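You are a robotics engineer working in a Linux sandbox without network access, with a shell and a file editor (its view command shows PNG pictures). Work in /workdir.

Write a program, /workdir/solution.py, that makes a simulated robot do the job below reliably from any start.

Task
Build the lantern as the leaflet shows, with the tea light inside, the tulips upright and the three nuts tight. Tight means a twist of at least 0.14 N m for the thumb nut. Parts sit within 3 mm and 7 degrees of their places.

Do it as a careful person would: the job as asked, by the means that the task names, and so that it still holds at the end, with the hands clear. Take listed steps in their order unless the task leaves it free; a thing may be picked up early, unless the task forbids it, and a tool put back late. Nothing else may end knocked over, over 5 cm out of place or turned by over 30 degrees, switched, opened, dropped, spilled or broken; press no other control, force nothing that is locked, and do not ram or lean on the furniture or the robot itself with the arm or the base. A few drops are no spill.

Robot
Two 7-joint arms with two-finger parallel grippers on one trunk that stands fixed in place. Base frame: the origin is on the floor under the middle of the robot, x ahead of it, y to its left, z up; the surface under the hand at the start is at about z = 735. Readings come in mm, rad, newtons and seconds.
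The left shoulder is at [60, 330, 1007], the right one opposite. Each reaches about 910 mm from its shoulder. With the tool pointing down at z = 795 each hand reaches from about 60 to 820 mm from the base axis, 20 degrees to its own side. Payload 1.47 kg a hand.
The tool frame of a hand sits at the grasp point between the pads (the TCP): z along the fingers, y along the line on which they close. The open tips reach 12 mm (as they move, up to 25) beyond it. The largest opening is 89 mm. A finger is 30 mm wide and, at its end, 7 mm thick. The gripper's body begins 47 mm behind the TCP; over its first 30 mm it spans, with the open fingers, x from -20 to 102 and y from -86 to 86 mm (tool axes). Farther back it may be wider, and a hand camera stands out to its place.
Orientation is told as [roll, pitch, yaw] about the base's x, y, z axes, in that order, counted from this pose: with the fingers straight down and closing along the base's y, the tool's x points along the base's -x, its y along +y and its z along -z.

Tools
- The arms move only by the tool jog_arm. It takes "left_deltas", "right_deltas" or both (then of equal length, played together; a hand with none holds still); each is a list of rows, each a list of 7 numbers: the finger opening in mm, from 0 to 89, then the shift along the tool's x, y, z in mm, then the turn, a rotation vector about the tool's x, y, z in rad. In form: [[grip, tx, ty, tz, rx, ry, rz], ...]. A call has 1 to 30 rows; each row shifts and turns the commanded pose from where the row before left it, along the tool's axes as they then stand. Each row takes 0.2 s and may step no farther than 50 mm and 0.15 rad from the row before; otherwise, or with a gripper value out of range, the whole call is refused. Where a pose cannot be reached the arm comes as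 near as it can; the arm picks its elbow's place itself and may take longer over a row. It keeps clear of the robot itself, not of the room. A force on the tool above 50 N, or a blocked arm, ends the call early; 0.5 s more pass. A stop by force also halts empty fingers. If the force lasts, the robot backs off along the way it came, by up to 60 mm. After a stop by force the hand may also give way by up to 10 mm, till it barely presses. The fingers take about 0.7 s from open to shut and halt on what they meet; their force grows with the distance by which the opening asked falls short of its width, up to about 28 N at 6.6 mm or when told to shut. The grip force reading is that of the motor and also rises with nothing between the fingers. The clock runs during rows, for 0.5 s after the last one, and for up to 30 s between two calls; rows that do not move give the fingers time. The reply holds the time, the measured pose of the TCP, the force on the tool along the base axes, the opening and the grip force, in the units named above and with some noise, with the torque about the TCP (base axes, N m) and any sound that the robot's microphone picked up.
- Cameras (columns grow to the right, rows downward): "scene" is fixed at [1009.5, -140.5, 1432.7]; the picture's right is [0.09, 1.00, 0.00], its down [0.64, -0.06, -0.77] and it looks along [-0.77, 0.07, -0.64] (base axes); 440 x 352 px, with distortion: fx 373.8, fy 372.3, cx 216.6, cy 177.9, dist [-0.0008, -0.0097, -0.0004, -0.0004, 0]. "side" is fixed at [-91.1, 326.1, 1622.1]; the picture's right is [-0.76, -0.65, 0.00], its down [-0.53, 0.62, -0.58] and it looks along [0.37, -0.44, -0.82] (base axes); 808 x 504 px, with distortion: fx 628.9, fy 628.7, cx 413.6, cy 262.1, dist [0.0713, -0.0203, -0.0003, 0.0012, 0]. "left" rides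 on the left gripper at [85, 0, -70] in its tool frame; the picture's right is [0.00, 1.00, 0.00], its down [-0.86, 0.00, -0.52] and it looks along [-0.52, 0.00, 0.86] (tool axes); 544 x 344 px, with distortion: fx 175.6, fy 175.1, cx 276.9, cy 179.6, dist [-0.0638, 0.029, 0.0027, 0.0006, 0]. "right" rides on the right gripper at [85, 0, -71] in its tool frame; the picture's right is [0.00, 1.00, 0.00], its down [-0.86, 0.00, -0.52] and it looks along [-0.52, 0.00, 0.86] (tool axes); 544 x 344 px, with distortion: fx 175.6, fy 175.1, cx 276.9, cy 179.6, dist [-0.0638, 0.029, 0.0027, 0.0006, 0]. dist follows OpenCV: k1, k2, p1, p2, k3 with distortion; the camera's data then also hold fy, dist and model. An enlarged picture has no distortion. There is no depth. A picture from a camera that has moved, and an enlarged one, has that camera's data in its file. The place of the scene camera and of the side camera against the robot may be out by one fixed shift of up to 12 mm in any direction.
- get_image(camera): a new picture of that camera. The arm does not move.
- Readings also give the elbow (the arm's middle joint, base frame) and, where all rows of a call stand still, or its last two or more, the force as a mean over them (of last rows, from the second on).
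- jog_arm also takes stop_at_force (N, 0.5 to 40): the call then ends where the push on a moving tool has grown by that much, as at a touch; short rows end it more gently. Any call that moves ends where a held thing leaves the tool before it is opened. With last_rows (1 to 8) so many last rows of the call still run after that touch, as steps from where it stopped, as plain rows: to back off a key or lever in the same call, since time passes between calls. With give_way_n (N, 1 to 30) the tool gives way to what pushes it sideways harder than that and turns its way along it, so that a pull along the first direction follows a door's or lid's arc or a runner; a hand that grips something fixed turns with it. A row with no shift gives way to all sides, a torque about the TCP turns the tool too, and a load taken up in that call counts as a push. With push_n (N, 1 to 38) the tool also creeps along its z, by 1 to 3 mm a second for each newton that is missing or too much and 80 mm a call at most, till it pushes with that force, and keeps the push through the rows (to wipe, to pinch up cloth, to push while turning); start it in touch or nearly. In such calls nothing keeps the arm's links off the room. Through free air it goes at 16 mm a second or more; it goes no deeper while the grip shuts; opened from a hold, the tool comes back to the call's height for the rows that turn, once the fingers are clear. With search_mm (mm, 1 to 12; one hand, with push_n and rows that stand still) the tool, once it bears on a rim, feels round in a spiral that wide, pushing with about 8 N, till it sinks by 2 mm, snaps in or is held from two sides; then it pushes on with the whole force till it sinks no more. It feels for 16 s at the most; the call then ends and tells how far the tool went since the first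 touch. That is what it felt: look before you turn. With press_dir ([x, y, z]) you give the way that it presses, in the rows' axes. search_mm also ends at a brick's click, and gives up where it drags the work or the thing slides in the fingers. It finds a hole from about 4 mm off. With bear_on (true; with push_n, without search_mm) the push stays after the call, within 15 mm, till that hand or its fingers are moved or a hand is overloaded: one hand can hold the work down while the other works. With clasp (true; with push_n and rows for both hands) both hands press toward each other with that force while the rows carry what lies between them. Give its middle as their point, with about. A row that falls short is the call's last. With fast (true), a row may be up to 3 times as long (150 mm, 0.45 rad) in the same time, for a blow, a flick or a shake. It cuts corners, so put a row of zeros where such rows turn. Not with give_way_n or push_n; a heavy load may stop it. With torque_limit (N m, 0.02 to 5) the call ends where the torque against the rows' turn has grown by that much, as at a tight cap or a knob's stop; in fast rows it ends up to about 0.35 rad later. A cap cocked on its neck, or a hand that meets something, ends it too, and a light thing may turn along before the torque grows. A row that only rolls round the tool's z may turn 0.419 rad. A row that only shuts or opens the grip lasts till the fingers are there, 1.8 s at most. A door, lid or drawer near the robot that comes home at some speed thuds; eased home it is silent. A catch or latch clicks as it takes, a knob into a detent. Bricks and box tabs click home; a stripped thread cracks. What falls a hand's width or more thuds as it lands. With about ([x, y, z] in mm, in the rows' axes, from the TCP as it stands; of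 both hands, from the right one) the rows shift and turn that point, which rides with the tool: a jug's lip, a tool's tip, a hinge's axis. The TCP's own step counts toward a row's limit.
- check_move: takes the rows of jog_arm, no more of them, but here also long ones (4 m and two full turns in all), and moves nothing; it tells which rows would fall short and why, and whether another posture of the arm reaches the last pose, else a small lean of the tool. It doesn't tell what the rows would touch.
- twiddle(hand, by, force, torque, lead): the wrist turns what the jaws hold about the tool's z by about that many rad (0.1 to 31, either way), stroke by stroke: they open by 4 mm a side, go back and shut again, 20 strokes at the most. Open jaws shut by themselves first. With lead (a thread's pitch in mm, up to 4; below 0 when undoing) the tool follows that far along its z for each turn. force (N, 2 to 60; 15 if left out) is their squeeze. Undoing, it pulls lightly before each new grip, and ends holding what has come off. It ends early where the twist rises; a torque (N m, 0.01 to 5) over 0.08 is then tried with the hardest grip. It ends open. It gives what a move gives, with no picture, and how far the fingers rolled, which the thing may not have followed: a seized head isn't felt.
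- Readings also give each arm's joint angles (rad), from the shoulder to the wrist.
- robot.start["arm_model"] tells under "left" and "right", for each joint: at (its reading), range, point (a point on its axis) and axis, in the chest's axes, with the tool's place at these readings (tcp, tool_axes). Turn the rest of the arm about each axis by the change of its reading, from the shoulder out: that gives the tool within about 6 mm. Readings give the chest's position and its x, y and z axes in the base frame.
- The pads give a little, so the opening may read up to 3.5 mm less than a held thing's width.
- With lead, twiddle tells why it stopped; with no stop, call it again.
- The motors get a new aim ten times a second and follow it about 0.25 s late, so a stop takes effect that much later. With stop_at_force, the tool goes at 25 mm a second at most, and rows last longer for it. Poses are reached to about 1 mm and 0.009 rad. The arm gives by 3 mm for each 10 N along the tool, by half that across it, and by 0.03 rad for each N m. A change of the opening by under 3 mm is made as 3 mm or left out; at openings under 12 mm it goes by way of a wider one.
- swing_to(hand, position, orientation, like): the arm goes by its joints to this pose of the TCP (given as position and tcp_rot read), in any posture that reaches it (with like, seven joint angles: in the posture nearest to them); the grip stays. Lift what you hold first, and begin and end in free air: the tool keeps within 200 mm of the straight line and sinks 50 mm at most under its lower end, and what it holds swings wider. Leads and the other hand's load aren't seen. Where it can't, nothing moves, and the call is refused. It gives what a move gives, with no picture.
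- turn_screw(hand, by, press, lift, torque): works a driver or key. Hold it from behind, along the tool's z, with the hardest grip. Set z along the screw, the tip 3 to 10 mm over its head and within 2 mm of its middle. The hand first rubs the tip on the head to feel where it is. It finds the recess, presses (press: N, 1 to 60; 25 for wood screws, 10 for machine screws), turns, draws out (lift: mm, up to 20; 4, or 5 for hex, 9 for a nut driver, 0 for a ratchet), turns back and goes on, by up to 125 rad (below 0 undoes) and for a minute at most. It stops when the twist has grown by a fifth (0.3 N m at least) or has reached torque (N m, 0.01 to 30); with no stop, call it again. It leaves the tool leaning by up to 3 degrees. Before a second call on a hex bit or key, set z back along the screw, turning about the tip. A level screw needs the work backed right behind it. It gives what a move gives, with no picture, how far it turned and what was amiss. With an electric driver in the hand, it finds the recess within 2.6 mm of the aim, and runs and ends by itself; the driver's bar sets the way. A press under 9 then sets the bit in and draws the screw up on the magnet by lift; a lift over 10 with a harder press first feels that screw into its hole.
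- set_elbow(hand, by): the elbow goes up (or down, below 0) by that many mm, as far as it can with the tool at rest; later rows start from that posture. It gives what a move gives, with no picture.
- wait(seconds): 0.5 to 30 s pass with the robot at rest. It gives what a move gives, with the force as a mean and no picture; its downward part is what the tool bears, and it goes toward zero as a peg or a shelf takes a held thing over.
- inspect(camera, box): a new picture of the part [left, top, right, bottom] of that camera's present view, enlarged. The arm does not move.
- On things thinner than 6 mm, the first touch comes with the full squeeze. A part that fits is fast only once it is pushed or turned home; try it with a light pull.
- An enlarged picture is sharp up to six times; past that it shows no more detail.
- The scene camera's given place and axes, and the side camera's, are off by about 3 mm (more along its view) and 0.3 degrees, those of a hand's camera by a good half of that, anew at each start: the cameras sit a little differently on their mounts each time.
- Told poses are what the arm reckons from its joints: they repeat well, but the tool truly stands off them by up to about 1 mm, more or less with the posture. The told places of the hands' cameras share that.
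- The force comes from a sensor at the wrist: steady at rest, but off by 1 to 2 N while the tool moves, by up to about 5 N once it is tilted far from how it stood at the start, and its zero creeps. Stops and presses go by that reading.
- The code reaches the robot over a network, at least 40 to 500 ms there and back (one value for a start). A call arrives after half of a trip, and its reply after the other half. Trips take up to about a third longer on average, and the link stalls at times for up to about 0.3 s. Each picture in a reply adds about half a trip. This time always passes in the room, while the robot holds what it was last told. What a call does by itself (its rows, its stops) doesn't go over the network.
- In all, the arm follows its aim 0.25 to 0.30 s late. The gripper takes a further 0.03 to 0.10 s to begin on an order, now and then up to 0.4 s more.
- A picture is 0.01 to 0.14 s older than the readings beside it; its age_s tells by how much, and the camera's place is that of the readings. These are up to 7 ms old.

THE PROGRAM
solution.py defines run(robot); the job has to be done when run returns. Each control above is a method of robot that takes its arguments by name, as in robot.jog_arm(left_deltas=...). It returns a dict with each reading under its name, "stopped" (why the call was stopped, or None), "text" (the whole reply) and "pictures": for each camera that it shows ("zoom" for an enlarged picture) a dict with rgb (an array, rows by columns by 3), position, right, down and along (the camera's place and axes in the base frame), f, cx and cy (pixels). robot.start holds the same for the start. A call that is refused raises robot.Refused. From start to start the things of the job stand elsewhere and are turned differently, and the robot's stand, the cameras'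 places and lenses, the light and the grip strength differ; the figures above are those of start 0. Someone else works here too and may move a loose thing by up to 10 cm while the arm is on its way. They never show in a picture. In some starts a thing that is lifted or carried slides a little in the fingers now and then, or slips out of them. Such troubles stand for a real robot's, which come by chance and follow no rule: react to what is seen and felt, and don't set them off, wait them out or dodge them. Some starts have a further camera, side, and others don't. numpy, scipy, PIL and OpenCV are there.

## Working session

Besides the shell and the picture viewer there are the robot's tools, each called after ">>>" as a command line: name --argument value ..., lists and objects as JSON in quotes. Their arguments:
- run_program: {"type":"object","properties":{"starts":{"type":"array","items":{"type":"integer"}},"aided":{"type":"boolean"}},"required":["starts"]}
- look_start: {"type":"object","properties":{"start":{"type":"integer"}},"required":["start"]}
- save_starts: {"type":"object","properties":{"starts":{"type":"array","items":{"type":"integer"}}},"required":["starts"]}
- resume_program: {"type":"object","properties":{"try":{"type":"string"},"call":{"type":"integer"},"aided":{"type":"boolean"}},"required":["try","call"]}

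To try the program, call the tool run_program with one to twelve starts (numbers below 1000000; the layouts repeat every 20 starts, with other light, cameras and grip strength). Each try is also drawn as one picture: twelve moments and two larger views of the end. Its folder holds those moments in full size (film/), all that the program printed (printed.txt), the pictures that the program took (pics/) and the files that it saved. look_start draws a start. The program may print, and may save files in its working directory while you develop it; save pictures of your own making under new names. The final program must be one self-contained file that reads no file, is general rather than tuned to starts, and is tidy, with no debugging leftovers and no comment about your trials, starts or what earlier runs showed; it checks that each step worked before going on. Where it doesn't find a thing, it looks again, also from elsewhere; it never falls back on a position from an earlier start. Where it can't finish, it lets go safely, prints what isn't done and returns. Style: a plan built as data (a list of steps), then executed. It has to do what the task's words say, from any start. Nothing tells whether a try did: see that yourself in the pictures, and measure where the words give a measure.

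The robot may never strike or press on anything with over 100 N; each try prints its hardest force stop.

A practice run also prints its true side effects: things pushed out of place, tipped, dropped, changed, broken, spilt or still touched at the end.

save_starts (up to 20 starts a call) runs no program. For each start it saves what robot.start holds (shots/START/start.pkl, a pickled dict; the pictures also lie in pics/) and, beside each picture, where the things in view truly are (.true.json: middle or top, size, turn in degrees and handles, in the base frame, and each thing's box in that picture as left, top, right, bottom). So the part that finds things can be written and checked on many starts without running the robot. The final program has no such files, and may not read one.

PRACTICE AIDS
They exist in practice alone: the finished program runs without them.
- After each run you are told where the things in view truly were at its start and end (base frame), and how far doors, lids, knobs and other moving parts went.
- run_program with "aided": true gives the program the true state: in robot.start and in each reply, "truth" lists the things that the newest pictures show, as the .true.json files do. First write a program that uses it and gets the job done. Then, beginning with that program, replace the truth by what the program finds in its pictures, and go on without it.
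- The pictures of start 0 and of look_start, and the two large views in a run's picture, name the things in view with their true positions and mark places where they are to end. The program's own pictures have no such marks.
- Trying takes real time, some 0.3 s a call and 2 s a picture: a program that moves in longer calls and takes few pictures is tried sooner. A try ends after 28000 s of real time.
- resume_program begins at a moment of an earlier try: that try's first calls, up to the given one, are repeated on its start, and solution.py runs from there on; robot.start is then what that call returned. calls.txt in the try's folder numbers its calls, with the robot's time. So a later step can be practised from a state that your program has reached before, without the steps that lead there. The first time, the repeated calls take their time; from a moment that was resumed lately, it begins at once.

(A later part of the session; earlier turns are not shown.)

```bash
cd /workdir && cat src/25_bench.py src/30_hand.py
```

```text
# --------------------------------------------------------------- the bench

class Bench:
    """What is known of the board and of the things on and beside it."""

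    def __init__(self):
        self.top = TABLE + BOARD_THICKNESS
        self.board, self.half = None, None
        self.lantern = None
        self.seated = []     # in the lantern's frame
        self.loose, self.holders, self.refuted = [], [], []

    @property
    def fitted(self):
        return [Part(part.kind, self.lantern @ part.pose) for part in self.seated]

    @property
    def landmarks(self):
        """(point, possible shapes) for the tip of each long rod, or for the nut on it."""
        tops = [apply(part.pose, NUT.height * Z) for part in self.seated if part.kind is NUT]
        tips = [tip for tip in map(rod_top, (0, 2, 4))
                if all(distance(tip, top) > NUT.height for top in tops)]
        return [(tip, TIPS) for tip in tips] + [(top, [NUT_TOP]) for top in tops]

    @property
    def skyline(self):
        """The height of the lantern's top as it stands."""
        return max([self.top + LONG_ROD] + [part.points[:, 2].max() for part in self.fitted])

    def seat(self, part):
        """Notes a part as fitted, in the stead of any that was noted there."""
        self.seated = [other for other in self.seated if other.kind is not part.kind
                       or distance(other.middle, part.middle) > 20] + [part]

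    def lifted(self, kind, pose):
        """The pose, raised till the part clears all that stands on the board."""
        lowest = apply(pose, kind.points)[:, 2].min()
        return raised(pose, max(0, self.skyline + max(CARRY, kind.bite) - lowest))

    def aloft(self, tool):
        """The tool's pose, raised till the empty fingers clear all that stands on the board."""
        return raised(tool, max(0, self.skyline + CRUISE - tool[2, 3]))

    def find_board(self, views):
        """Fits a rectangle round the green in the views, with its x across and away."""
        corners = []
        for view in views:
            green = [hull(outline) for outline in patches(view.masks["green"])]
            largest = max(map(cv2.contourArea, green), default=0)
            corners += [view.on_level(pixel, self.top)[:2] for outline in green
                        if cv2.contourArea(outline) > 0.08 * largest for pixel in outline]
        if not corners:
            raise Trouble("the board is not to be seen")
        centre, sides, yaw = cv2.minAreaRect(np.float32(corners))
        self.board = shift(centre, self.top) @ turn(Z, wrap(yaw + 90 * (sides[0] > sides[1]), 180))
        self.half = np.sort(sides) / 2

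    def overhang(self, points):
        """How far the points lie outside the board; below 0 on it."""
        return (abs(apply(inverse(self.board), points)[..., :2]) - self.half).max(-1)

    def across(self, point):
        """How far a point lies to the left of the board's middle."""
        return apply(inverse(self.board), point)[1]

    def ground(self, points, margin=0.0):
        return self.top - BOARD_THICKNESS * (self.overhang(points) > margin)

    def rested(self, kind, stance, view, pixel):
        """The pose of a part that lies in this stance with its middle seen at a pixel."""
        stance = stance @ shift(-kind.middle)
        points = apply(stance, kind.edges[:, :3])
        spot = view.on_level(pixel, self.top - points[:, 2].min())
        height = (self.ground(spot + points, -4.0) - points[:, 2]).max()
        return shift(view.on_level(pixel, height)) @ stance

    def recognise(self, view, outline, kind):
        """The poses in which a part that lies as usual would make this patch of colour."""
        pixel, fits = cv2.minAreaRect(outline)[0], []
        for upright in (True, False):
            poses = [self.rested(kind, stance, view, pixel) for stance in kind.attitudes
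                     if (stance[2, 2] > 0.999) == upright]
            alike = [(likeness(outline, view.project(apply(pose, kind.shell))), pose)
                     for pose in poses]
            alike = [(share, pose) for share, pose in best(alike, 30) if share > 0.25]
            if alike:
                shares, poses = zip(*alike)
                slid = sweep(view, kind.edges, poses, kind.middle, 5 + kind.size / 4, 1.0)
                scores, poses = zip(*slid)
                fits.append(poses[np.argmax(np.multiply(shares, scores))])
        return fits

    def search(self, views, view, outline, kind):
        """The pose in which a part that lies anyhow would make this patch of colour."""
        pixel = cv2.minAreaRect(outline)[0]
        seeds = [view.on_level(pixel, self.top + height) for height in range(0, 130, 10)]
        views = [other for other in views if other.shows(seeds[2])]
        return [locate(views, kind, [cover(views, kind, seeds)], 6)[1]] if len(views) > 1 else []

    def scan(self, view, kind):
        """The places where the edges of an upright, round part show best, whatever its colour."""
        steps = [np.arange(-half - TABLE_MARGIN, half + TABLE_MARGIN, 30) for half in self.half]
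        spots = filter(self.within_bounds, apply(self.board, list(product(*steps, [0]))))
        poses = [shift(spot[:2], self.ground(spot)) for spot in spots if view.shows(spot)]
        fits = sweep(view, kind.edges, poses, kind.middle, 20, 1.0) if poses else []
        whole = [(score, pose) for score, pose in fits if view.shows(apply(pose, kind.body)).all()]
        return [pose for _, pose in best(whole, 10)]

    def judge(self, views, kind, pose):
        """A supposed part, with how well its edges and its colour show in the views."""
        views = [view for view in views if view.shows(apply(pose, kind.body)).mean() > 0.7]
        if not views:
            return Part(kind, pose, 0)
        freedom = [3, 3, 1, 1, 1, 3 if kind.period else FIXED]
        score, pose = refine(views, kind.edges, pose, kind.middle, freedom, reach=3.0)
        share, spill = colour_share(views, kind, pose)
        doubts = sum(other.kind is kind and distance(other.middle, apply(pose, kind.middle)) < 15
                     for other in self.refuted)
        return Part(kind, pose, score * (1 - spill) * share ** 2 * 0.6 ** doubts)

    def is_new(self, views, part):
        """Whether a part shows where no known one does, and can lie there."""
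        counts = [view.weigh(part.kind.colour, apply(part.pose, part.kind.shell)) for view in views]
        return (self.bears(part) and not any(other.contains(part.middle) for other in self.loose)
                and any(pro > 0.4 * size for pro, _, size, _ in counts))

    def clues(self, views, kind):
        """The unexplained patches of a kind's colour and about its size, the largest first."""
        found = []
        for view in views:
            for outline in patches(view.evidence[kind.colour] > 0):
                spot = view.on_level(cv2.minAreaRect(outline)[0], self.top + 15)
                share = cv2.contourArea(outline) / (kind.size * view.pixels_per_mm(spot)) ** 2
                if 0.1 < share < 5 and self.within_bounds(spot):
                    found.append((share, (view, outline)))
        return [clue for _, clue in best(found, 99)]

    def discount(self, views, parts):
        """Strikes the base and some known parts out of the views."""
        for view in views:
            view.gather_evidence()
            view.explain("dark", apply(self.lantern, BASE[BASE[:, 2] < 20, :3]))
            for part in parts:
                view.explain(part.kind.colour, part.points)

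    def pinpoint(self, views, part):
        """Fits a part to close views of where it was thought to lie; tells whether it is there."""
        def merit(fit):
            return fit[0] * colour_share(views, kind, fit[1])[0] ** 2

        kind = part.kind
        self.discount(views, [other for other in self.loose + self.fitted if other.upright
                              and distance(other.middle, part.middle) > 0.5 * kind.size])
        guesses = [shift(part.middle) @ stance @ shift(-kind.middle) for stance in kind.attitudes]
        reach = 8 + kind.size / 3
        fits = [locate(views, kind, [pose for pose in guesses if pose[2, 2] > 0.999], reach)]
        if merit(fits[0]) < 0.3 or fits[0][1][2, 2] < 0.99 or not part.upright:
            fits.append(locate(views, kind, [part.pose] + guesses, reach))
            fits += [locate(views, kind, [cover(views, kind, [part.middle + up * Z])], 8)
                     for up in (0, 15)]
        score, pose = max(fits, key=merit)
        share, _ = colour_share(views, kind, pose)
        if kind.sheet:
            pose = tulip_up(views, kind, pose)
        elif kind is NUT:
            pose = countersink_down(views, pose)
        elif kind.reversible and pose[2, 2] < 0:
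            pose = pose @ kind.flip
        found = self.settled(Part(kind, pose))
        log('measure', kind.name, score, share, pose, 'moved', found.middle - part.middle, true_offset(kind, found.pose), keep=(kind.name, part.pose, pose))
        if score < 0.28 or share < 0.45 or not self.bears(found):
            return False
        part.pose = found.pose
        return True

    def settled(self, part):
        """The part, made level if it stands or lies nearly so."""
        kind, pose = part.kind, part.pose
        face, floor = pose[:3, 1] * np.sign(pose[2, 1]), self.ground(part.middle)
        if angle(pose[:3, 2], Z) < (1.5 if kind is RING else 7 if kind.sheet else 5):
            pivot = (pose @ kind.holds[0].frame)[:3, 3]
            pose = about(pivot, align(pose[:3, 2], Z)) @ pose
        elif kind.sheet and angle(face, Z) < 10 and part.middle[2] < floor + 4:
            pose = about(part.middle, align(face, Z)) @ pose
            pose = raised(pose, floor + 1 - part.middle[2])
        elif not kind.period:
            pose = pose @ turn(Z, heading(pose[2, :2]))
        elif kind is POST and part.middle[2] < floor + 12:
            pose = pose @ turn(Z, wrap(heading(pose[2, :2]), 30))
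        return Part(kind, pose)

    def take_stock(self, views):
        """Finds the loose parts in the views: the plain ones first, fallen ones last."""
        self.discount(views, self.fitted)
        supposed, self.loose = [self.judge(views, part.kind, part.pose) for part in self.loose], []
        for least in (0.25, 0.18, 0.08):
            for kind in filter(self.lacks, KINDS):
                clues = self.clues(views, kind)
                poses = [pose for clue in clues for pose in self.recognise(*clue, kind)]
                if least < 0.2:
                    for clue in clues[:5]:
                        poses += self.search(views, *clue, kind)
                elif not kind.period:
                    poses += [pose for view in views for pose in self.scan(view, kind)]
                supposed += [self.judge(views, kind, pose) for pose in poses]
            for part in sorted(supposed, key=lambda part: -part.merit):
                if part.merit > least and self.lacks(part.kind) and self.is_new(views, part):
                    self.loose.append(part)
                    for view in views:
                        view.explain(part.kind.colour, part.points)
        return supposed  #DEV

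    def bears(self, part):
        """Whether a loose part could rest where it is, on the bench or on the lantern."""
        highest = LONG_ROD + 10 if self.on_lantern(part) else 20
        return (self.within_bounds(part.middle) and -8 < self.headroom(part.points, -4.0) < highest
                and not any(other.contains(part.middle) for other in self.fitted))

    def lacks(self, kind):
        return sum(part.kind is kind for part in self.loose + self.fitted) < KINDS[kind]

    def confirm(self, part):
        """Forgets whatever else was thought to lie where this part is."""
        self.loose[:] = [other for other in self.loose
                         if other is part or not part.contains(other.middle)]

    def on_lantern(self, part):
        return distance(part.middle[:2], self.lantern[:2, 3]) < 100

    def within_bounds(self, point):
        x, y, _ = apply(inverse(self.board), point)
        return -self.half[0] - 55 < x < self.half[0] + 25 and abs(y) < self.half[1] + TABLE_MARGIN

    def obstacles(self, part, near, strays=True):
        """Points on all that stands near a place, but for the given part."""
        leaflet = [(self.half[0] + 3 + 0.6 * max(0, z - 30), y, z)
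                   for z in range(0, 240, 15) for y in range(-300, 400, 15)]
        others = [other for other in self.loose
                  if other is not part and (strays or not self.on_lantern(other))]
        points = np.vstack([apply(self.lantern, BASE_AND_JIG), apply(self.board, leaflet),
                            *(other.points for other in others + self.fitted if other is not part),
                            *(other.holder for other in others), *self.holders])
        return points[np.linalg.norm(points - near, axis=1) < 330]

    def free_spot(self, part, shoulder):
        """A roomy place on the board, near the part and handy for an arm."""
        def worth(spot):
            obstacles = self.obstacles(part, spot)
            gaps = np.linalg.norm((obstacles - spot)[:, :2], axis=1) - (obstacles - spot)[:, 2] / 4
            room = min(gaps.min(initial=999), 25 - self.overhang(spot), size + 70)
            stretch = max(0.0, abs(distance(spot[:2], shoulder[:2]) - 450) - 130)
            return room - distance(spot, part.middle) / 20 - stretch / 2

        size = part.kind.size
        steps = [np.arange(size + 5 - half, half - size, 20) for half in self.half]
        return max(apply(self.board, list(product(*steps, [0]))), key=worth)

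    def headroom(self, points, margin=2.0):
        return float((points[:, 2] - self.ground(points, margin)).min())


# ------------------------------------------------------------------- hands

@dataclass
class Load:
    """What a hand holds: the part as it lay, its pose in the tool's frame, and its width."""

    part: Part
    hold: Hold
    held: np.ndarray
    width: float


class Hand:
    """One arm with its gripper and camera."""

    def __init__(self, robot, name):
        self.robot, self.name = robot, name
        self.side = 1 if name == "left" else -1
        self.yaw = 180 - 90 * self.side
        self.model = {k: np.array(v) for k, v in robot.start["arm_model"][name].items()}
        self.chest = shift(robot.start["chest position"])
        self.shoulder = apply(self.chest, self.model["point"][0])
        self.mount, self.lantern = STILL, None
        self.load = None
        self.reading = robot.start
        self.aim, self.grip = self.pose, min(self.opening, WIDE_OPEN)
        self.wide = View(robot.get_image(camera=name)["pictures"][name])
        self.camera = inverse(self.pose) @ self.wide.told

    @property
    def pose(self):
        rotation = Rotation.from_euler("xyz", self.reading[self.name + "_tcp_rot"])
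        position = self.reading[self.name + "_position"]
        return shift(position) @ twist(rotation.as_rotvec()) @ FINGERS_DOWN

    @property
    def opening(self):
        return float(self.reading[self.name + "_width"])

    @property
    def facing(self):
        return heading(self.aim[:3, 1]) - 90

    @property
    def downward(self):
        """The way down, in the axes of the rows."""
        return (-self.aim[2, :3]).tolist()

    @property
    def field(self):
        """The camera's field of view as the hand stands."""
        view = self.wide
        view.pose, view.tool, view.opening = self.pose @ self.camera, self.pose, self.opening
        return view

    def note(self, reply):
        """Takes in a reply, and follows the robot where it has reset its aim."""
        self.reading = reply
        error = inverse(self.aim) @ self.pose
        if (reply["stopped"] or np.linalg.norm(error[:3, 3]) > 4
                or np.linalg.norm(rotation_vector(error)) > 0.03):
            self.aim = self.pose
        if self.load and self.opening < max(self.load.width - 9, 0.4 * self.load.width):
            self.load = None
            raise Trouble("it slipped out of the fingers")
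        return reply["stopped"]

    def placing(self, pose):
        """The tool's pose that gives the held part this pose."""
        return pose @ inverse(self.load.held)

    def above(self, pose):
        """How far the held part is above a pose."""
        return (self.pose @ self.load.held)[2, 3] - pose[2, 3]

    def forward(self, joints):
        """The tool's pose and the elbow's place at the given joint angles."""
        model, chain = self.model, [self.chest]
        for point, axis, change in zip(model["point"], unit(model["axis"]), joints - model["at"]):
            chain.append(chain[-1] @ about(point, twist(axis * change)))
        tool = shift(model["tcp"])
        tool[:3, :3] = model["tool_axes"].T
        return chain[-1] @ tool, apply(chain[3], model["point"][3])

    def posture(self, pose):
        """Joint angles for a pose with the elbow up and tucked in, or None."""
        def errors(joints):
            tool, elbow = self.forward(joints)
            jut = max(0.0, self.side * (elbow[1] - self.shoulder[1]) + ELBOW_TUCK)
            return np.r_[tool[:3, 3] - pose[:3, 3], 100 * rotation_vector(tool @ inverse(pose)),
                         0.05 * jut, 0.5 * joints[2]]

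        cramped = distance(apply(pose, -150 * Z)[:2], self.shoulder[:2] * [1, -1]) < 270
        if cramped or not 200 < distance(apply(pose, -WRIST * Z), self.shoulder) < 730:
            return None
        low, high = self.model["range"].T + [[0.12], [-0.12]]
        low[1:4], high[2] = (-1.3, -0.8, 0.7), 0.8
        bearing = heading(apply(pose, -WRIST * Z) - self.shoulder)
        roll = wrap(heading(pose[:3, 1]) + 90 - bearing)
        first = [-self.side * np.radians(bearing), 0.0, 0.0, 2.0, 0.0, 1.2, np.radians(roll)]
        first[6] *= self.side
        fit = least_squares(errors, np.clip(first, low + 0.01, high - 0.01), bounds=(low, high),
                            max_nfev=40, ftol=1e-4)
        jutting = self.side * self.forward(fit.x)[1][1] > max(340, self.side * pose[1, 3])
        return None if jutting or np.linalg.norm(fit.fun[:6]) > 1.0 else fit.x

    def reaches(self, *poses):
        return all(self.posture(pose) is not None for pose in poses)

    def swing(self, pose):
        """Goes by the joints, which also puts the elbow back where it belongs."""
        joints = self.posture(pose)
        if joints is None:
            raise OutOfReach("the place is out of reach")
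        angles = Rotation.from_matrix((pose @ FINGERS_DOWN)[:3, :3]).as_euler("xyz")
        try:
            reply = self.robot.swing_to(hand=self.name, position=pose[:3, 3].tolist(),
                                        orientation=angles.tolist(), like=joints.tolist())
        except self.robot.Refused as refusal:
            raise OutOfReach(f"the arm cannot swing there ({refusal})") from None
        self.aim = pose
        if self.note(reply):
            raise Trouble(reply["stopped"])

    def rows_to(self, pose, pace):
        step = inverse(self.aim) @ pose
        way, spin = step[:3, 3], rotation_vector(step)
        count = int(np.ceil(max(np.linalg.norm(way) / pace, np.linalg.norm(spin) / 0.13, 1)))
        rows = [[self.grip, *(way @ twist(spin * k / count)[:3, :3] / count), *spin / count]
                for k in range(count)]
        self.aim = pose
        return rows

    def still(self, count):
        return [[self.grip, 0, 0, 0, 0, 0, 0]] * count

    def jog(self, rows, **options):
        """Plays rows; tells why they were stopped, or None."""
        for first in range(0, len(rows), 30):
            deltas = {self.name + "_deltas": np.array(rows[first:first + 30], float).tolist()}
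            if self.note(self.robot.jog_arm(**deltas, **options)):
                return self.reading["stopped"]
        return None

    def move(self, pose, pace=40.0):
        """Goes through free air along a straight line."""
        stopped = self.jog(self.rows_to(pose, pace) + self.still(1))
        if stopped or distance(self.pose[:3, 3], pose[:3, 3]) > 8:
            raise Trouble(stopped or "the arm fell short")

    def feel(self, pose, force, pace=1.0):
        """Goes toward a pose until it touches something; tells whether it did."""
        return bool(self.jog(self.rows_to(pose, pace), stop_at_force=force))

        self.grip = float(np.clip(opening, 0, WIDE_OPEN))
        self.jog(self.still(2))

    def scrape_shut(self, width):
        """Shuts the fingers so that their tips graze the board at this width."""
        stance = attitude(self.aim)
        self.feel(raised(self.aim, -10), 3, 0.7)
        log('floor', self.pose, self.force)
        growth = (fingertip(self.opening) - fingertip(width)) * stance[2, 2]
        self.move(shift(self.pose[:3, 3] + (growth - 0.8) * Z) @ stance)
        self.set_grip(width - 8)
        if self.opening > width - 5:
            self.set_grip(0)

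    def twiddle(self, **options):
        """Turns what is between the fingers; tells why it was stopped, or None."""
        stopped = self.note(self.robot.twiddle(hand=self.name, **options))
        self.aim, self.grip = self.pose, self.opening
        return stopped

    def look(self, point=None, radius=None):
        """A picture: the whole view, or enlarged on a ball round a point."""
        self.note(self.robot.wait(seconds=0.6))
        if point is None:
            reply, camera = self.robot.get_image(camera=self.name), self.name
        else:
            field = self.field
            ray = unit(point - field.eye)
            across = unit(np.cross(field.pose[:3, 1], ray))
            spokes = radius * np.array([across, np.cross(ray, across)])
            uv = field.project(point + np.vstack([spokes, -spokes]))
            size = np.array(field.rgb.shape[1::-1], float)
            half = size / 2 * np.clip((np.ptp(uv, axis=0) / size).max(), 1 / 6, 0.9)
            centre = np.clip((uv.min(0) + uv.max(0)) / 2, half, size - half)
            box = [int(v) for v in np.r_[centre - half, centre + half]]
            reply, camera = self.robot.inspect(camera=self.name, box=box), "zoom"
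        return View(reply["pictures"][camera], self.pose, self.opening, self.mount)

    def viewpoint(self, point, stance, slant, away):
        """The tool pose that has a point so far from the camera, so far off the tool's z."""
        ray = turn(Y, -slant)[:3, 2]
        return shift(point) @ stance @ shift(-self.camera[:3, 3] - away * ray)

    def peer(self, eyes, point, radius):
        """Looks at a ball from the first of some places that can be reached."""
        yaws = sorted(range(0, 360, 30),
                      key=lambda yaw: abs(wrap(yaw - self.facing)) + 0.8 * abs(yaw - 180))
        for eye, yaw in product(eyes, yaws):
            pose = shift(eye) @ pointing(yaw) @ shift(-self.camera[:3, 3])
            x, _, z = (point - eye) @ pose[:3, :3]
            if -0.8 < (x - radius) / z and (x + radius) / z < 0.22:
                with suppress(OutOfReach):
                    self.swing(pose)
                    return self.look(point, radius)
        raise OutOfReach("the camera cannot get a view of it")

    def settle(self, pose):
        """Goes to a pose and takes out what the arm is off by."""
        self.move(pose)
        for _ in range(3):
            self.jog(self.still(1))
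            error = pose[:3, 3] - self.pose[:3, 3]
            if np.linalg.norm(error[:2]) < 0.6:
                break
            self.jog(self.rows_to(shift(error) @ self.aim, 10))
```

```bash
cd /workdir && cat src/40_moves.py src/45_crew.py
```

```text
# --------------------------------------------------------- choosing a grip

FINGER_ROOMS, RELEASE_ROOM, FLOOR_GAP = (20.0, 10.0), 12.0, 1.2
HOPELESS = 35.0
DRAG = Hold(STILL, 0, 0)


@dataclass(frozen=True, eq=False)
class Move:
    """One way to take a part somewhere; the grip is the tool's pose in the part's frame."""

    cost: float
    hand: Hand
    hold: Hold
    opening: float
    grip: np.ndarray
    origin: np.ndarray
    fitting: bool
    goal: np.ndarray = None

    def approach(self, bench, kind):
        """The tool's poses on its way in: aloft, just short of the part, and round it."""
        nearest = apply(inverse(self.grip), kind.points)[:, 2].min()
        tool = self.origin @ self.grip
        near = tool @ shift(0, 0, nearest - fingertip(self.hold.width) - 18)
        return bench.aloft(near), near, tool

    def resembles(self, other):
        """At how many of its two ends the hand stands much as in the other move."""
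        ends = zip((self.origin, self.goal), (other.origin, other.goal))
        changes = [inverse(a @ self.grip) @ b @ other.grip for a, b in ends]
        return sum(self.hand is other.hand and np.trace(change) > 3.7
                   and np.linalg.norm(change[:3, 3]) < 20 for change in changes)


def cheapest(moves):
    return sorted(moves, key=lambda move: move.cost)


class Planner:
    """Weighs the ways to take a part from where it lies to where it should go."""

    def __init__(self, bench, crew, part, seat, tried):
        self.bench, self.crew, self.tried = bench, crew, tried
        self.part, self.kind, self.seat = part, part.kind, seat
        self.hands = [hand for hand in crew if hand.side * bench.across(part.middle) > -200]

    def strain(self, hand, tool):
        """How awkward a pose is; the wrist should not stand out beside the board."""
        bench, arm = self.bench, apply(tool, -WRIST * Z) - hand.shoulder
        roll = wrap(heading(tool[:3, 1]) + 90 - heading(arm)) + 35 * hand.side
        tip, wrist = (abs(bench.across(apply(tool, -back * Z))) for back in (0, WRIST))
        terms = [angle(tool[:3, 2], -Z) / 30, roll / 130, (np.linalg.norm(arm[:2]) - 430) / 200,
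                 max(0.0, wrist - max(tip, bench.half[1])) / 15]
        return float(np.square(terms).sum())

    def crowding(self, tool, opening, obstacles):
        gap = clearance(tool, opening, obstacles)
        low = self.bench.headroom(apply(tool, gripper_points(opening))) < -0.1
        return np.inf if low or gap < 1.5 else max(0.0, 10 - gap) / 4

    def stances(self, fitting):
        """(cost, hold, the part's pose, the tool's pose) for each way to pinch the part."""
        found = {}
        for (rank, hold), pose in product(enumerate(self.kind.holds), self.part.likes):
            for lean in range(-180, 180, 15):
                tool = pose @ hold.tool(lean)
                if tool[2, 2] < -0.45 and (abs(lean) in hold.leans or not fitting):
                    balance = distance(hold.frame[:3, 3], self.kind.middle) / 30
                    cost = rank / 4 + abs(lean) / 15 if fitting else balance
                    found[tuple(np.round([*tool.flat, *pose[:, 2]], 2))] = cost, hold, pose, tool
        return found.values()

    def off_floor(self, hold, tool):
        """Gives (cost, pose) for the tool, shifted till its tips clear the floor and still bite."""
        low = np.clip(-4 * tool[2, 0], -1, 1)
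        for aside in (0, -7, 7):
            pose = tool @ shift(aside, 0, 0)
            corner = pose[:3, :3] @ [PAD * low + aside * abs(low), 0, hold.overlap]
            lack = -self.bench.headroom(apply(pose, gripper_points(hold.width)))
            spare = -corner[2] - lack - 0.9
            share = max(0.0, lack + min(FLOOR_GAP, spare / 2)) / -corner[2]
            if spare >= 0:
                yield share + abs(aside) / 10, shift(-share * corner) @ pose

    def picks(self, fitting):
        """The ways to take the part up, the easiest first."""
        obstacles = np.vstack([self.bench.obstacles(self.part, self.part.middle), self.part.points])
        found = []
        for cost, hold, pose, centred in self.stances(fitting):
            for room, (extra, tool) in product(FINGER_ROOMS, self.off_floor(hold, centred)):
                opening = min(hold.width + room, WIDE_OPEN)
                extra += self.crowding(tool, opening, obstacles)
                if extra < np.inf:
                    found += [Move(cost + extra + self.strain(hand, tool), hand, hold, opening,
                                   inverse(pose) @ tool, pose, fitting) for hand in self.hands]
                if extra < 1.5:
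                    break
        return cheapest(found)

    def choose(self, picks, goals, least):
        """The easiest move under a cost whose two ends are clear and within reach, or None."""
        choice = None
        for pick in picks:
            way_in = pick.approach(self.bench, self.kind)
            if pick.cost + 0.3 >= least or not pick.hand.reaches(*way_in):
                continue
            moves = [replace(pick, goal=goal,
                             cost=pick.cost + cost + self.strain(pick.hand, goal @ pick.grip))
                     for cost, goal in goals(pick)]
            for move in cheapest(moves)[:16]:
                cost = move.cost + 1.5 * sum(map(move.resembles, self.tried))
                if cost < least:
                    obstacles = self.bench.obstacles(self.part, move.goal[:3, 3], strays=False)
                    cost += self.crowding(move.goal @ move.grip, move.hold.release, obstacles)
                over = self.bench.lifted(self.kind, move.goal)
                if cost < least and move.hand.reaches(over @ move.grip, move.goal @ move.grip):
                    choice, least = replace(move, cost=cost), 0.9 * cost
        return choice

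    def best(self):
        """The better of going straight to the seat and of taking a new grip first, or None."""
        direct = self.to_seat()
        gain = direct.cost - (20 if self.kind.sheet else 4) if direct else HOPELESS
        return (self.to_rest(gain) if gain > 1 else None) or direct or self.to_open()

    def to_seat(self):
        """A move that takes the part straight to its seat."""
        def goals(pick):
            return [(short / 30, raised(pick.hand.lantern @ self.seat @ spin, short))
                    for spin, short in product(self.kind.spins, pick.hold.short)]

        return self.choose(self.picks(fitting=True), goals, HOPELESS)

    def outlook(self, spot, bearing):
        """How hard a sheet will be to fit once it lies flat there, its top that way."""
        pose = shift(spot + Z) @ turn(Z, bearing + 90) @ turn(X, 90) @ shift(-self.kind.middle)
        bench = copy(self.bench)
        bench.loose = [part for part in bench.loose if part is not self.part]
        move = Planner(bench, self.crew, Part(self.kind, pose), self.seat, self.tried).to_seat()
        return max(0.0, move.cost - 12) if move else 10

    def to_rest(self, least):
        """A move that leaves the part in a free place on the board, on its foot if it can."""
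        kind = self.kind
        nearer = min(self.crew, key=lambda hand: distance(hand.shoulder, self.part.middle))
        spot = self.bench.free_spot(self.part, nearer.shoulder)
        outlooks = [self.outlook(spot, 30 * k) if kind.sheet else 0 for k in range(12)]

        def goals(pick):
            for lean, roll in product(range(-60, 61, 15), (0, -30, 30) if kind.sheet else (0,)):
                stance = turn(X, roll) @ pointing(0, lean) @ inverse(pick.grip)
                stance = attitude(stance) @ shift(-kind.middle)
                up = stance[:3, 1] * np.sign(stance[2, 1]) if kind.sheet else stance[:3, 2]
                tilt = round(angle(up, Z))
                hang = -apply(stance, kind.edges[:, :3])[:, 2].min()
                tips = -apply(stance @ pick.grip, gripper_points(pick.hold.width))[:, 2].min()
                drop = max(0.0, tips - hang)
                if drop < 15 and (tilt <= kind.steady or tilt % 90 == 0 and not kind.sheet):
                    cost = drop / 4 + tilt / (30 if tilt < 90 else 6.5)
                    for yaw in turned(360, 30):
                        goal = shift(spot + (hang + drop) * Z) @ yaw @ stance
                        yield cost + outlooks[round(heading(goal[:3, 2]) / 30)], goal

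        return self.choose(self.picks(fitting=False), goals, least)

    def to_open(self):
        """A move that drags a hemmed-in part toward free room, under the shut finger tips."""
        part, bench = self.part, self.bench
        obstacles = bench.obstacles(part, part.middle)
        picks, goals = [], []
        for hand, yaw, lean in product(self.hands, range(0, 360, 30), (0, -20, 20, 40)):
            tool = shift(part.middle + 12 * Z) @ pointing(yaw, lean) @ shift(0, 0, -fingertip(0))
            cost = self.crowding(tool, 0, obstacles) + self.strain(hand, tool)
            picks.append(Move(cost, hand, DRAG, 0, inverse(part.pose) @ tool, part.pose, False))
        for step in 60 * np.pad(polygon(18), [(0, 0), (0, 1)]):
            gaps = [cdist(part.points + share * step, obstacles).min(1) for share in (0.3, 0.6, 1)]
            away = distance(part.middle + step, bench.lantern[:3, 3])
            cost = (30 * np.exp(-np.array(gaps) / 8).mean() + max(0.0, 250 - away) / 20
                    + max(0.0, bench.overhang(part.middle + step) + 25) / 3)
            goals.append((cost, shift(step) @ part.pose))
        return self.choose(cheapest(picks), lambda pick: goals, HOPELESS)


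# ---------------------------------------------------------- looking around

# Views of a rod's tip: the hand's roll and lean, the tip's slant and distance from the camera.
CALIBRATION = [(0, 0, 0, 150), (0, 0, 28, 170), (0, 0, 10, 260), (0, 30, 15, 170),
               (0, -20, 18, 220), (90, 0, 15, 150), (180, 0, 15, 150), (90, 0, 15, 280)]
# Views of the bench, in the board's frame: the camera's place, and the ball it looks at.
STATIONS = [((30, -10, 400), (-25, -10, 0), 195), ((30, -260, 400), (-25, -260, 0), 195),
            ((130, -330, 340), (-40, -330, 0), 170), ((200, 230, 340), (-10, 230, 30), 150),
            ((30, 280, 400), (-25, 280, 0), 195), ((130, -60, 340), (-40, -60, 0), 170),
            ((250, 280, 270), (50, 280, 30), 110), ((90, 110, 330), (40, 60, 0), 150)]
BENEFIT_OF_DOUBT = 0.08


class Crew:
    """The two hands, one at work and one parked, and what their cameras find out."""

    def __init__(self, robot):
        self.robot = robot
        self.hands = [Hand(robot, "left"), Hand(robot, "right")]
        self.bench = Bench()
        self.hand, self.surveys = None, 0
        self.attempt, self.tried = 0, []

    def use(self, hand):
        """Makes room for a hand by parking the other."""
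        if hand is not self.hand:
            self.park(self.hands[hand is self.hands[0]])
            self.hand = hand
        return hand

    def nearer(self, point):
        """The hand for a place; the working hand keeps on unless the other is much nearer."""
        return min(self.hands,
                   key=lambda hand: distance(hand.shoulder, point) - 120 * (hand is self.hand))

    def rise(self, hand):
        if hand.aim[2, 3] < self.bench.skyline + CRUISE - 10:
            hand.move(self.bench.aloft(hand.aim))

    def park(self, hand):
        self.rise(hand)
        y = self.bench.board[1, 3] + 390 * hand.side
        hand.swing(shift(380, y, self.bench.top + 380) @ pointing(hand.yaw))

    def travel(self, hand, pose):
        """Swings to a pose, by way of the parking place if there is no direct way."""
        try:
            hand.swing(pose)
        except OutOfReach:
            self.park(hand)
            hand.swing(pose)

    def survey(self, station):
        """A wide view from a station, which stands a little elsewhere each time round."""
        eye, point = apply(self.bench.board, station[:2])
        eye = eye + min(self.surveys, 1) * 30 * direction(137 * self.surveys)
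        hand = self.use(self.nearer(point))
        hand.set_grip(WIDE_OPEN)
        hand.swing(shift(eye) @ pointing(180) @ shift(-hand.camera[:3, 3]))
        return hand.look(point, station[2])

    def find_base(self, view):
        fits, middle = [], PLATE * Z
        for outline in patches(view.masks["dark"]):
            spot = view.on_level(cv2.minEnclosingCircle(outline)[0], self.bench.top + PLATE)
            disc, hub = (spot + rim(radius, 0)[:, :3] for radius in (75, 30))
            if (likeness(outline, view.project(disc)) > 0.4
                    and view.masks["green"][view.silhouette(hub)].mean() < 0.3):
                poses = [shift(spot - middle) @ yaw for yaw in turned(120, 1)]
                _, poses = zip(*sweep(view, BASE, poses, middle, 30, 2.5))
                fits += sweep(view, BASE, poses, middle, 8, 1.0)
        if not fits:
            raise Trouble("the lantern's base is not to be seen")
        return refine([view], BASE, best(fits)[1], middle, [3, 3, FIXED, FIXED, FIXED, 3])[1]

    def sight(self, hand, point, shapes):
        """Finds a small, round shape near a point: (view, where it shows), or None."""
        view, fits = hand.look(point, 18), []
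        for edges in shapes:
            _, pose = best(sweep(view, edges, [shift(point)], 0 * Z, 9, 0.15))
            fits.append(refine([view], edges, pose, 0 * Z, [2, 2, 2] + [FIXED] * 3, reach=0.6))
        score, found = best(fits)
        log('rod', round(score, 2), found[:3, 3] - point)
        return (view, view.on_level(view.project(found[:3, 3]), point[2])) if score > 0.3 else None

    def sight_rod(self, hand, point, roll, lean, slant, away):
        stance = pointing(hand.yaw + roll * hand.side, lean)
        try:
            hand.swing(hand.viewpoint(point, stance, slant, away))
        except OutOfReach:
            return None
        return self.sight(hand, point, TIPS)

    def register(self, hand):
        """Sees where the lantern, which has play in its jig, stands now; gives the change."""
        marks = [(apply(hand.lantern, point), shapes) for point, shapes in self.bench.landmarks]
        found = [(point, self.sight(hand, point, shapes)) for point, shapes in marks
                 if hand.field.shows(point + rim(7, 0)[:, :3]).all()]
        found = [(point, *sighting) for point, sighting in found if sighting]
        change = fit_shift(hand.lantern[:3, 3], *zip(*found)) if len(found) > 1 else None
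        if change is None:
            return STILL
        hand.lantern = self.bench.lantern = change @ hand.lantern
        return change

    def calibrate(self, hand):
        """Learns how the hand's camera sits, and where the rods stand for this arm."""
        lantern, sightings = self.bench.lantern, []
        first = min(range(6), key=lambda k: distance(apply(lantern, rod_top(k)), hand.shoulder))
        tip = apply(lantern, rod_top(first))
        self.use(hand)
        for way in CALIBRATION:
            sightings += filter(None, [self.sight_rod(hand, tip, *way)])
            tip = crossing(*zip(*sightings)) if sightings else tip
        if len(sightings) < 5:
            raise Trouble("the rods are not to be seen")
        hand.mount, tip = fit_mount(*zip(*sightings))
        if (tip[2] - self.bench.top > (SHORT_ROD + LONG_ROD) / 2) == first % 2:
            lantern, first = lantern @ turn(Z, 60), first - 1
        lantern = shift(tip - apply(lantern, rod_top(first))) @ lantern
        hand.lantern = self.bench.lantern = self.fit_rods(hand, lantern)
        self.bench.top = hand.lantern[2, 3]

    def fit_rods(self, hand, lantern):
        """The lantern's pose, corrected by a look straight down on each rod."""
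        tops = [apply(lantern, rod_top(k)) for k in range(6)]
        found = [(top, self.sight_rod(hand, top, 45, 0, 0, 150)) for top in tops]
        found = [(top, sighting[1]) for top, sighting in found if sighting]
        if len(found) < 4:
            raise Trouble("the rods are not to be seen")
        told, seen = np.swapaxes(found, 0, 1)
        spins = [wrap(heading(b - seen.mean(0)) - heading(a - told.mean(0))) for a, b in found]
        change = shift(seen.mean(0)) @ turn(Z, np.mean(spins)) @ shift(-told.mean(0))
        log('calib', hand.name, hand.mount[:3, 3], rotation_vector(hand.mount) * 1000, change @ lantern, np.linalg.norm(apply(change, told) - seen, axis=1))
        if abs(apply(change, told) - seen).max() > 1.0:
            raise Trouble("the rods do not stand as on the leaflet")
        return change @ lantern

    def get_ready(self, step):
        """Finds the board, the lantern's base and the parts."""
        bench = self.bench
        scene = View(self.robot.get_image(camera="scene")["pictures"]["scene"])
        close = [hand.look() for hand in self.hands]
        bench.find_board(([scene] + close, [scene], close)[self.attempt // 2 % 3])
        for hand in self.hands:
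            with suppress(OutOfReach):
                hand.swing(shift(hand.pose[:3, 3]) @ pointing(hand.yaw))
        bench.lantern = self.find_base(self.survey(STATIONS[(0, 5, 7)[self.attempt % 3]]))
        for hand in sorted(self.hands, key=lambda hand: hand is not self.hand):
            self.calibrate(hand)
        self.take_stock()

    def tour(self, stations):
        """Views from those of the stations that can be reached, the working hand's first."""
        views = []
        for station in sorted(stations, key=lambda station: -self.hand.side * station[1][1]):
            with suppress(OutOfReach):
                views.append(self.survey(station))
        return views

    def take_stock(self):
        """Looks the whole bench over afresh, and from more places if a part is missing."""
        bench, views = self.bench, self.tour(STATIONS[:5])
        if not bench.fitted and len(views) == 5:
            bench.find_board(views)
        bench.take_stock(views)
        if any(map(bench.lacks, KINDS)) or bench.refuted:
            bench.take_stock(views + self.tour(STATIONS[5:]))
        self.surveys += 1
        log('stock', [(p.kind.name[:4], p.merit, p.middle.round(), round(angle(p.pose[:3, 2], Z))) for p in self.bench.loose])

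    def views_of(self, hand, part, spare, retry):
        """Two pictures of a part, from either side."""
        height = self.bench.skyline + CRUISE - hand.camera[2, 3] - part.middle[2]
        height = max(height, 3.2 * part.kind.size, 110)
        bearing = heading(part.pose[:3, 0]) + 90 + 25 * wrap(retry, 3)
        toward = apply(hand.aim, hand.camera[:3, 3]) - part.middle
        bearing += 180 * (direction(bearing) @ toward < 0)
        on_its_side = part.kind is NUT and abs(part.pose[2, 2]) < 0.4
        slopes = (0.55, 0.27) if on_its_side else (0.27, 0.12)
        return [hand.peer([part.middle + height * (Z + out * direction(bearing + side + veer))
                           for out, veer in product(slopes, (0, 45, -45))],
                          part.middle, part.kind.size * 0.8 + spare) for side in (0, 180)]

    def measure(self, part):
        """Takes a close look at a loose part; tells whether it is there."""
        for _ in range(3):
            expected = part.middle
            views = self.views_of(self.use(self.nearer(expected)), part, 20, self.surveys - 1)
            if not self.bench.pinpoint(views, part):
                return False
            if distance(part.middle, expected) < 15:
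                return True
        return False

    def find(self, kind):
        """Gives the loose parts of a kind one by one; then looks again, from elsewhere."""
        bench = self.bench
        for again in (False, True):
            if again:
                self.take_stock()
            parts = [part for part in bench.loose if part.kind is kind]
            parts.sort(key=lambda part: (not bench.on_lantern(part), not part.upright,
                                         distance(part.middle, bench.lantern[:3, 3])))
            for part in filter(bench.loose.__contains__, parts):
                if self.measure(part):
                    bench.confirm(part)
                    yield part
                else:
                    bench.loose.remove(part)
                    bench.refuted.append(part)

    def seen_at(self, kind, seat, retry):
        """The part that shows at a seat, or None."""
        part = Part(kind, seat)
        views = self.views_of(self.hand, part, 8, retry)
        edges = kind.edges[kind.edges[:, 2] > kind.height - 2] if kind.height > 70 else kind.edges
        freedom = [2, 2, 3, 1, 1, 5 if kind.period else FIXED]
        guesses = [raised(seat, up) @ turn(Z, yaw) for up in (0, 3, 6)
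                   for yaw in ((0, 15, 30, -15) if kind is POST else (0,))]
        fits = [refine(views, edges, guess, kind.middle, freedom) for guess in guesses]
        score, pose = best([(fits[0][0] + BENEFIT_OF_DOUBT, fits[0][1]), *fits])
        log('check', kind.name, score, fits[0][0], apply(pose, kind.middle) - part.middle, np.degrees(rotation_vector(pose @ inverse(seat))), true_offset(kind, seat), keep=(kind.name, seat))
        return Part(kind, pose) if score > 0.32 else None
```

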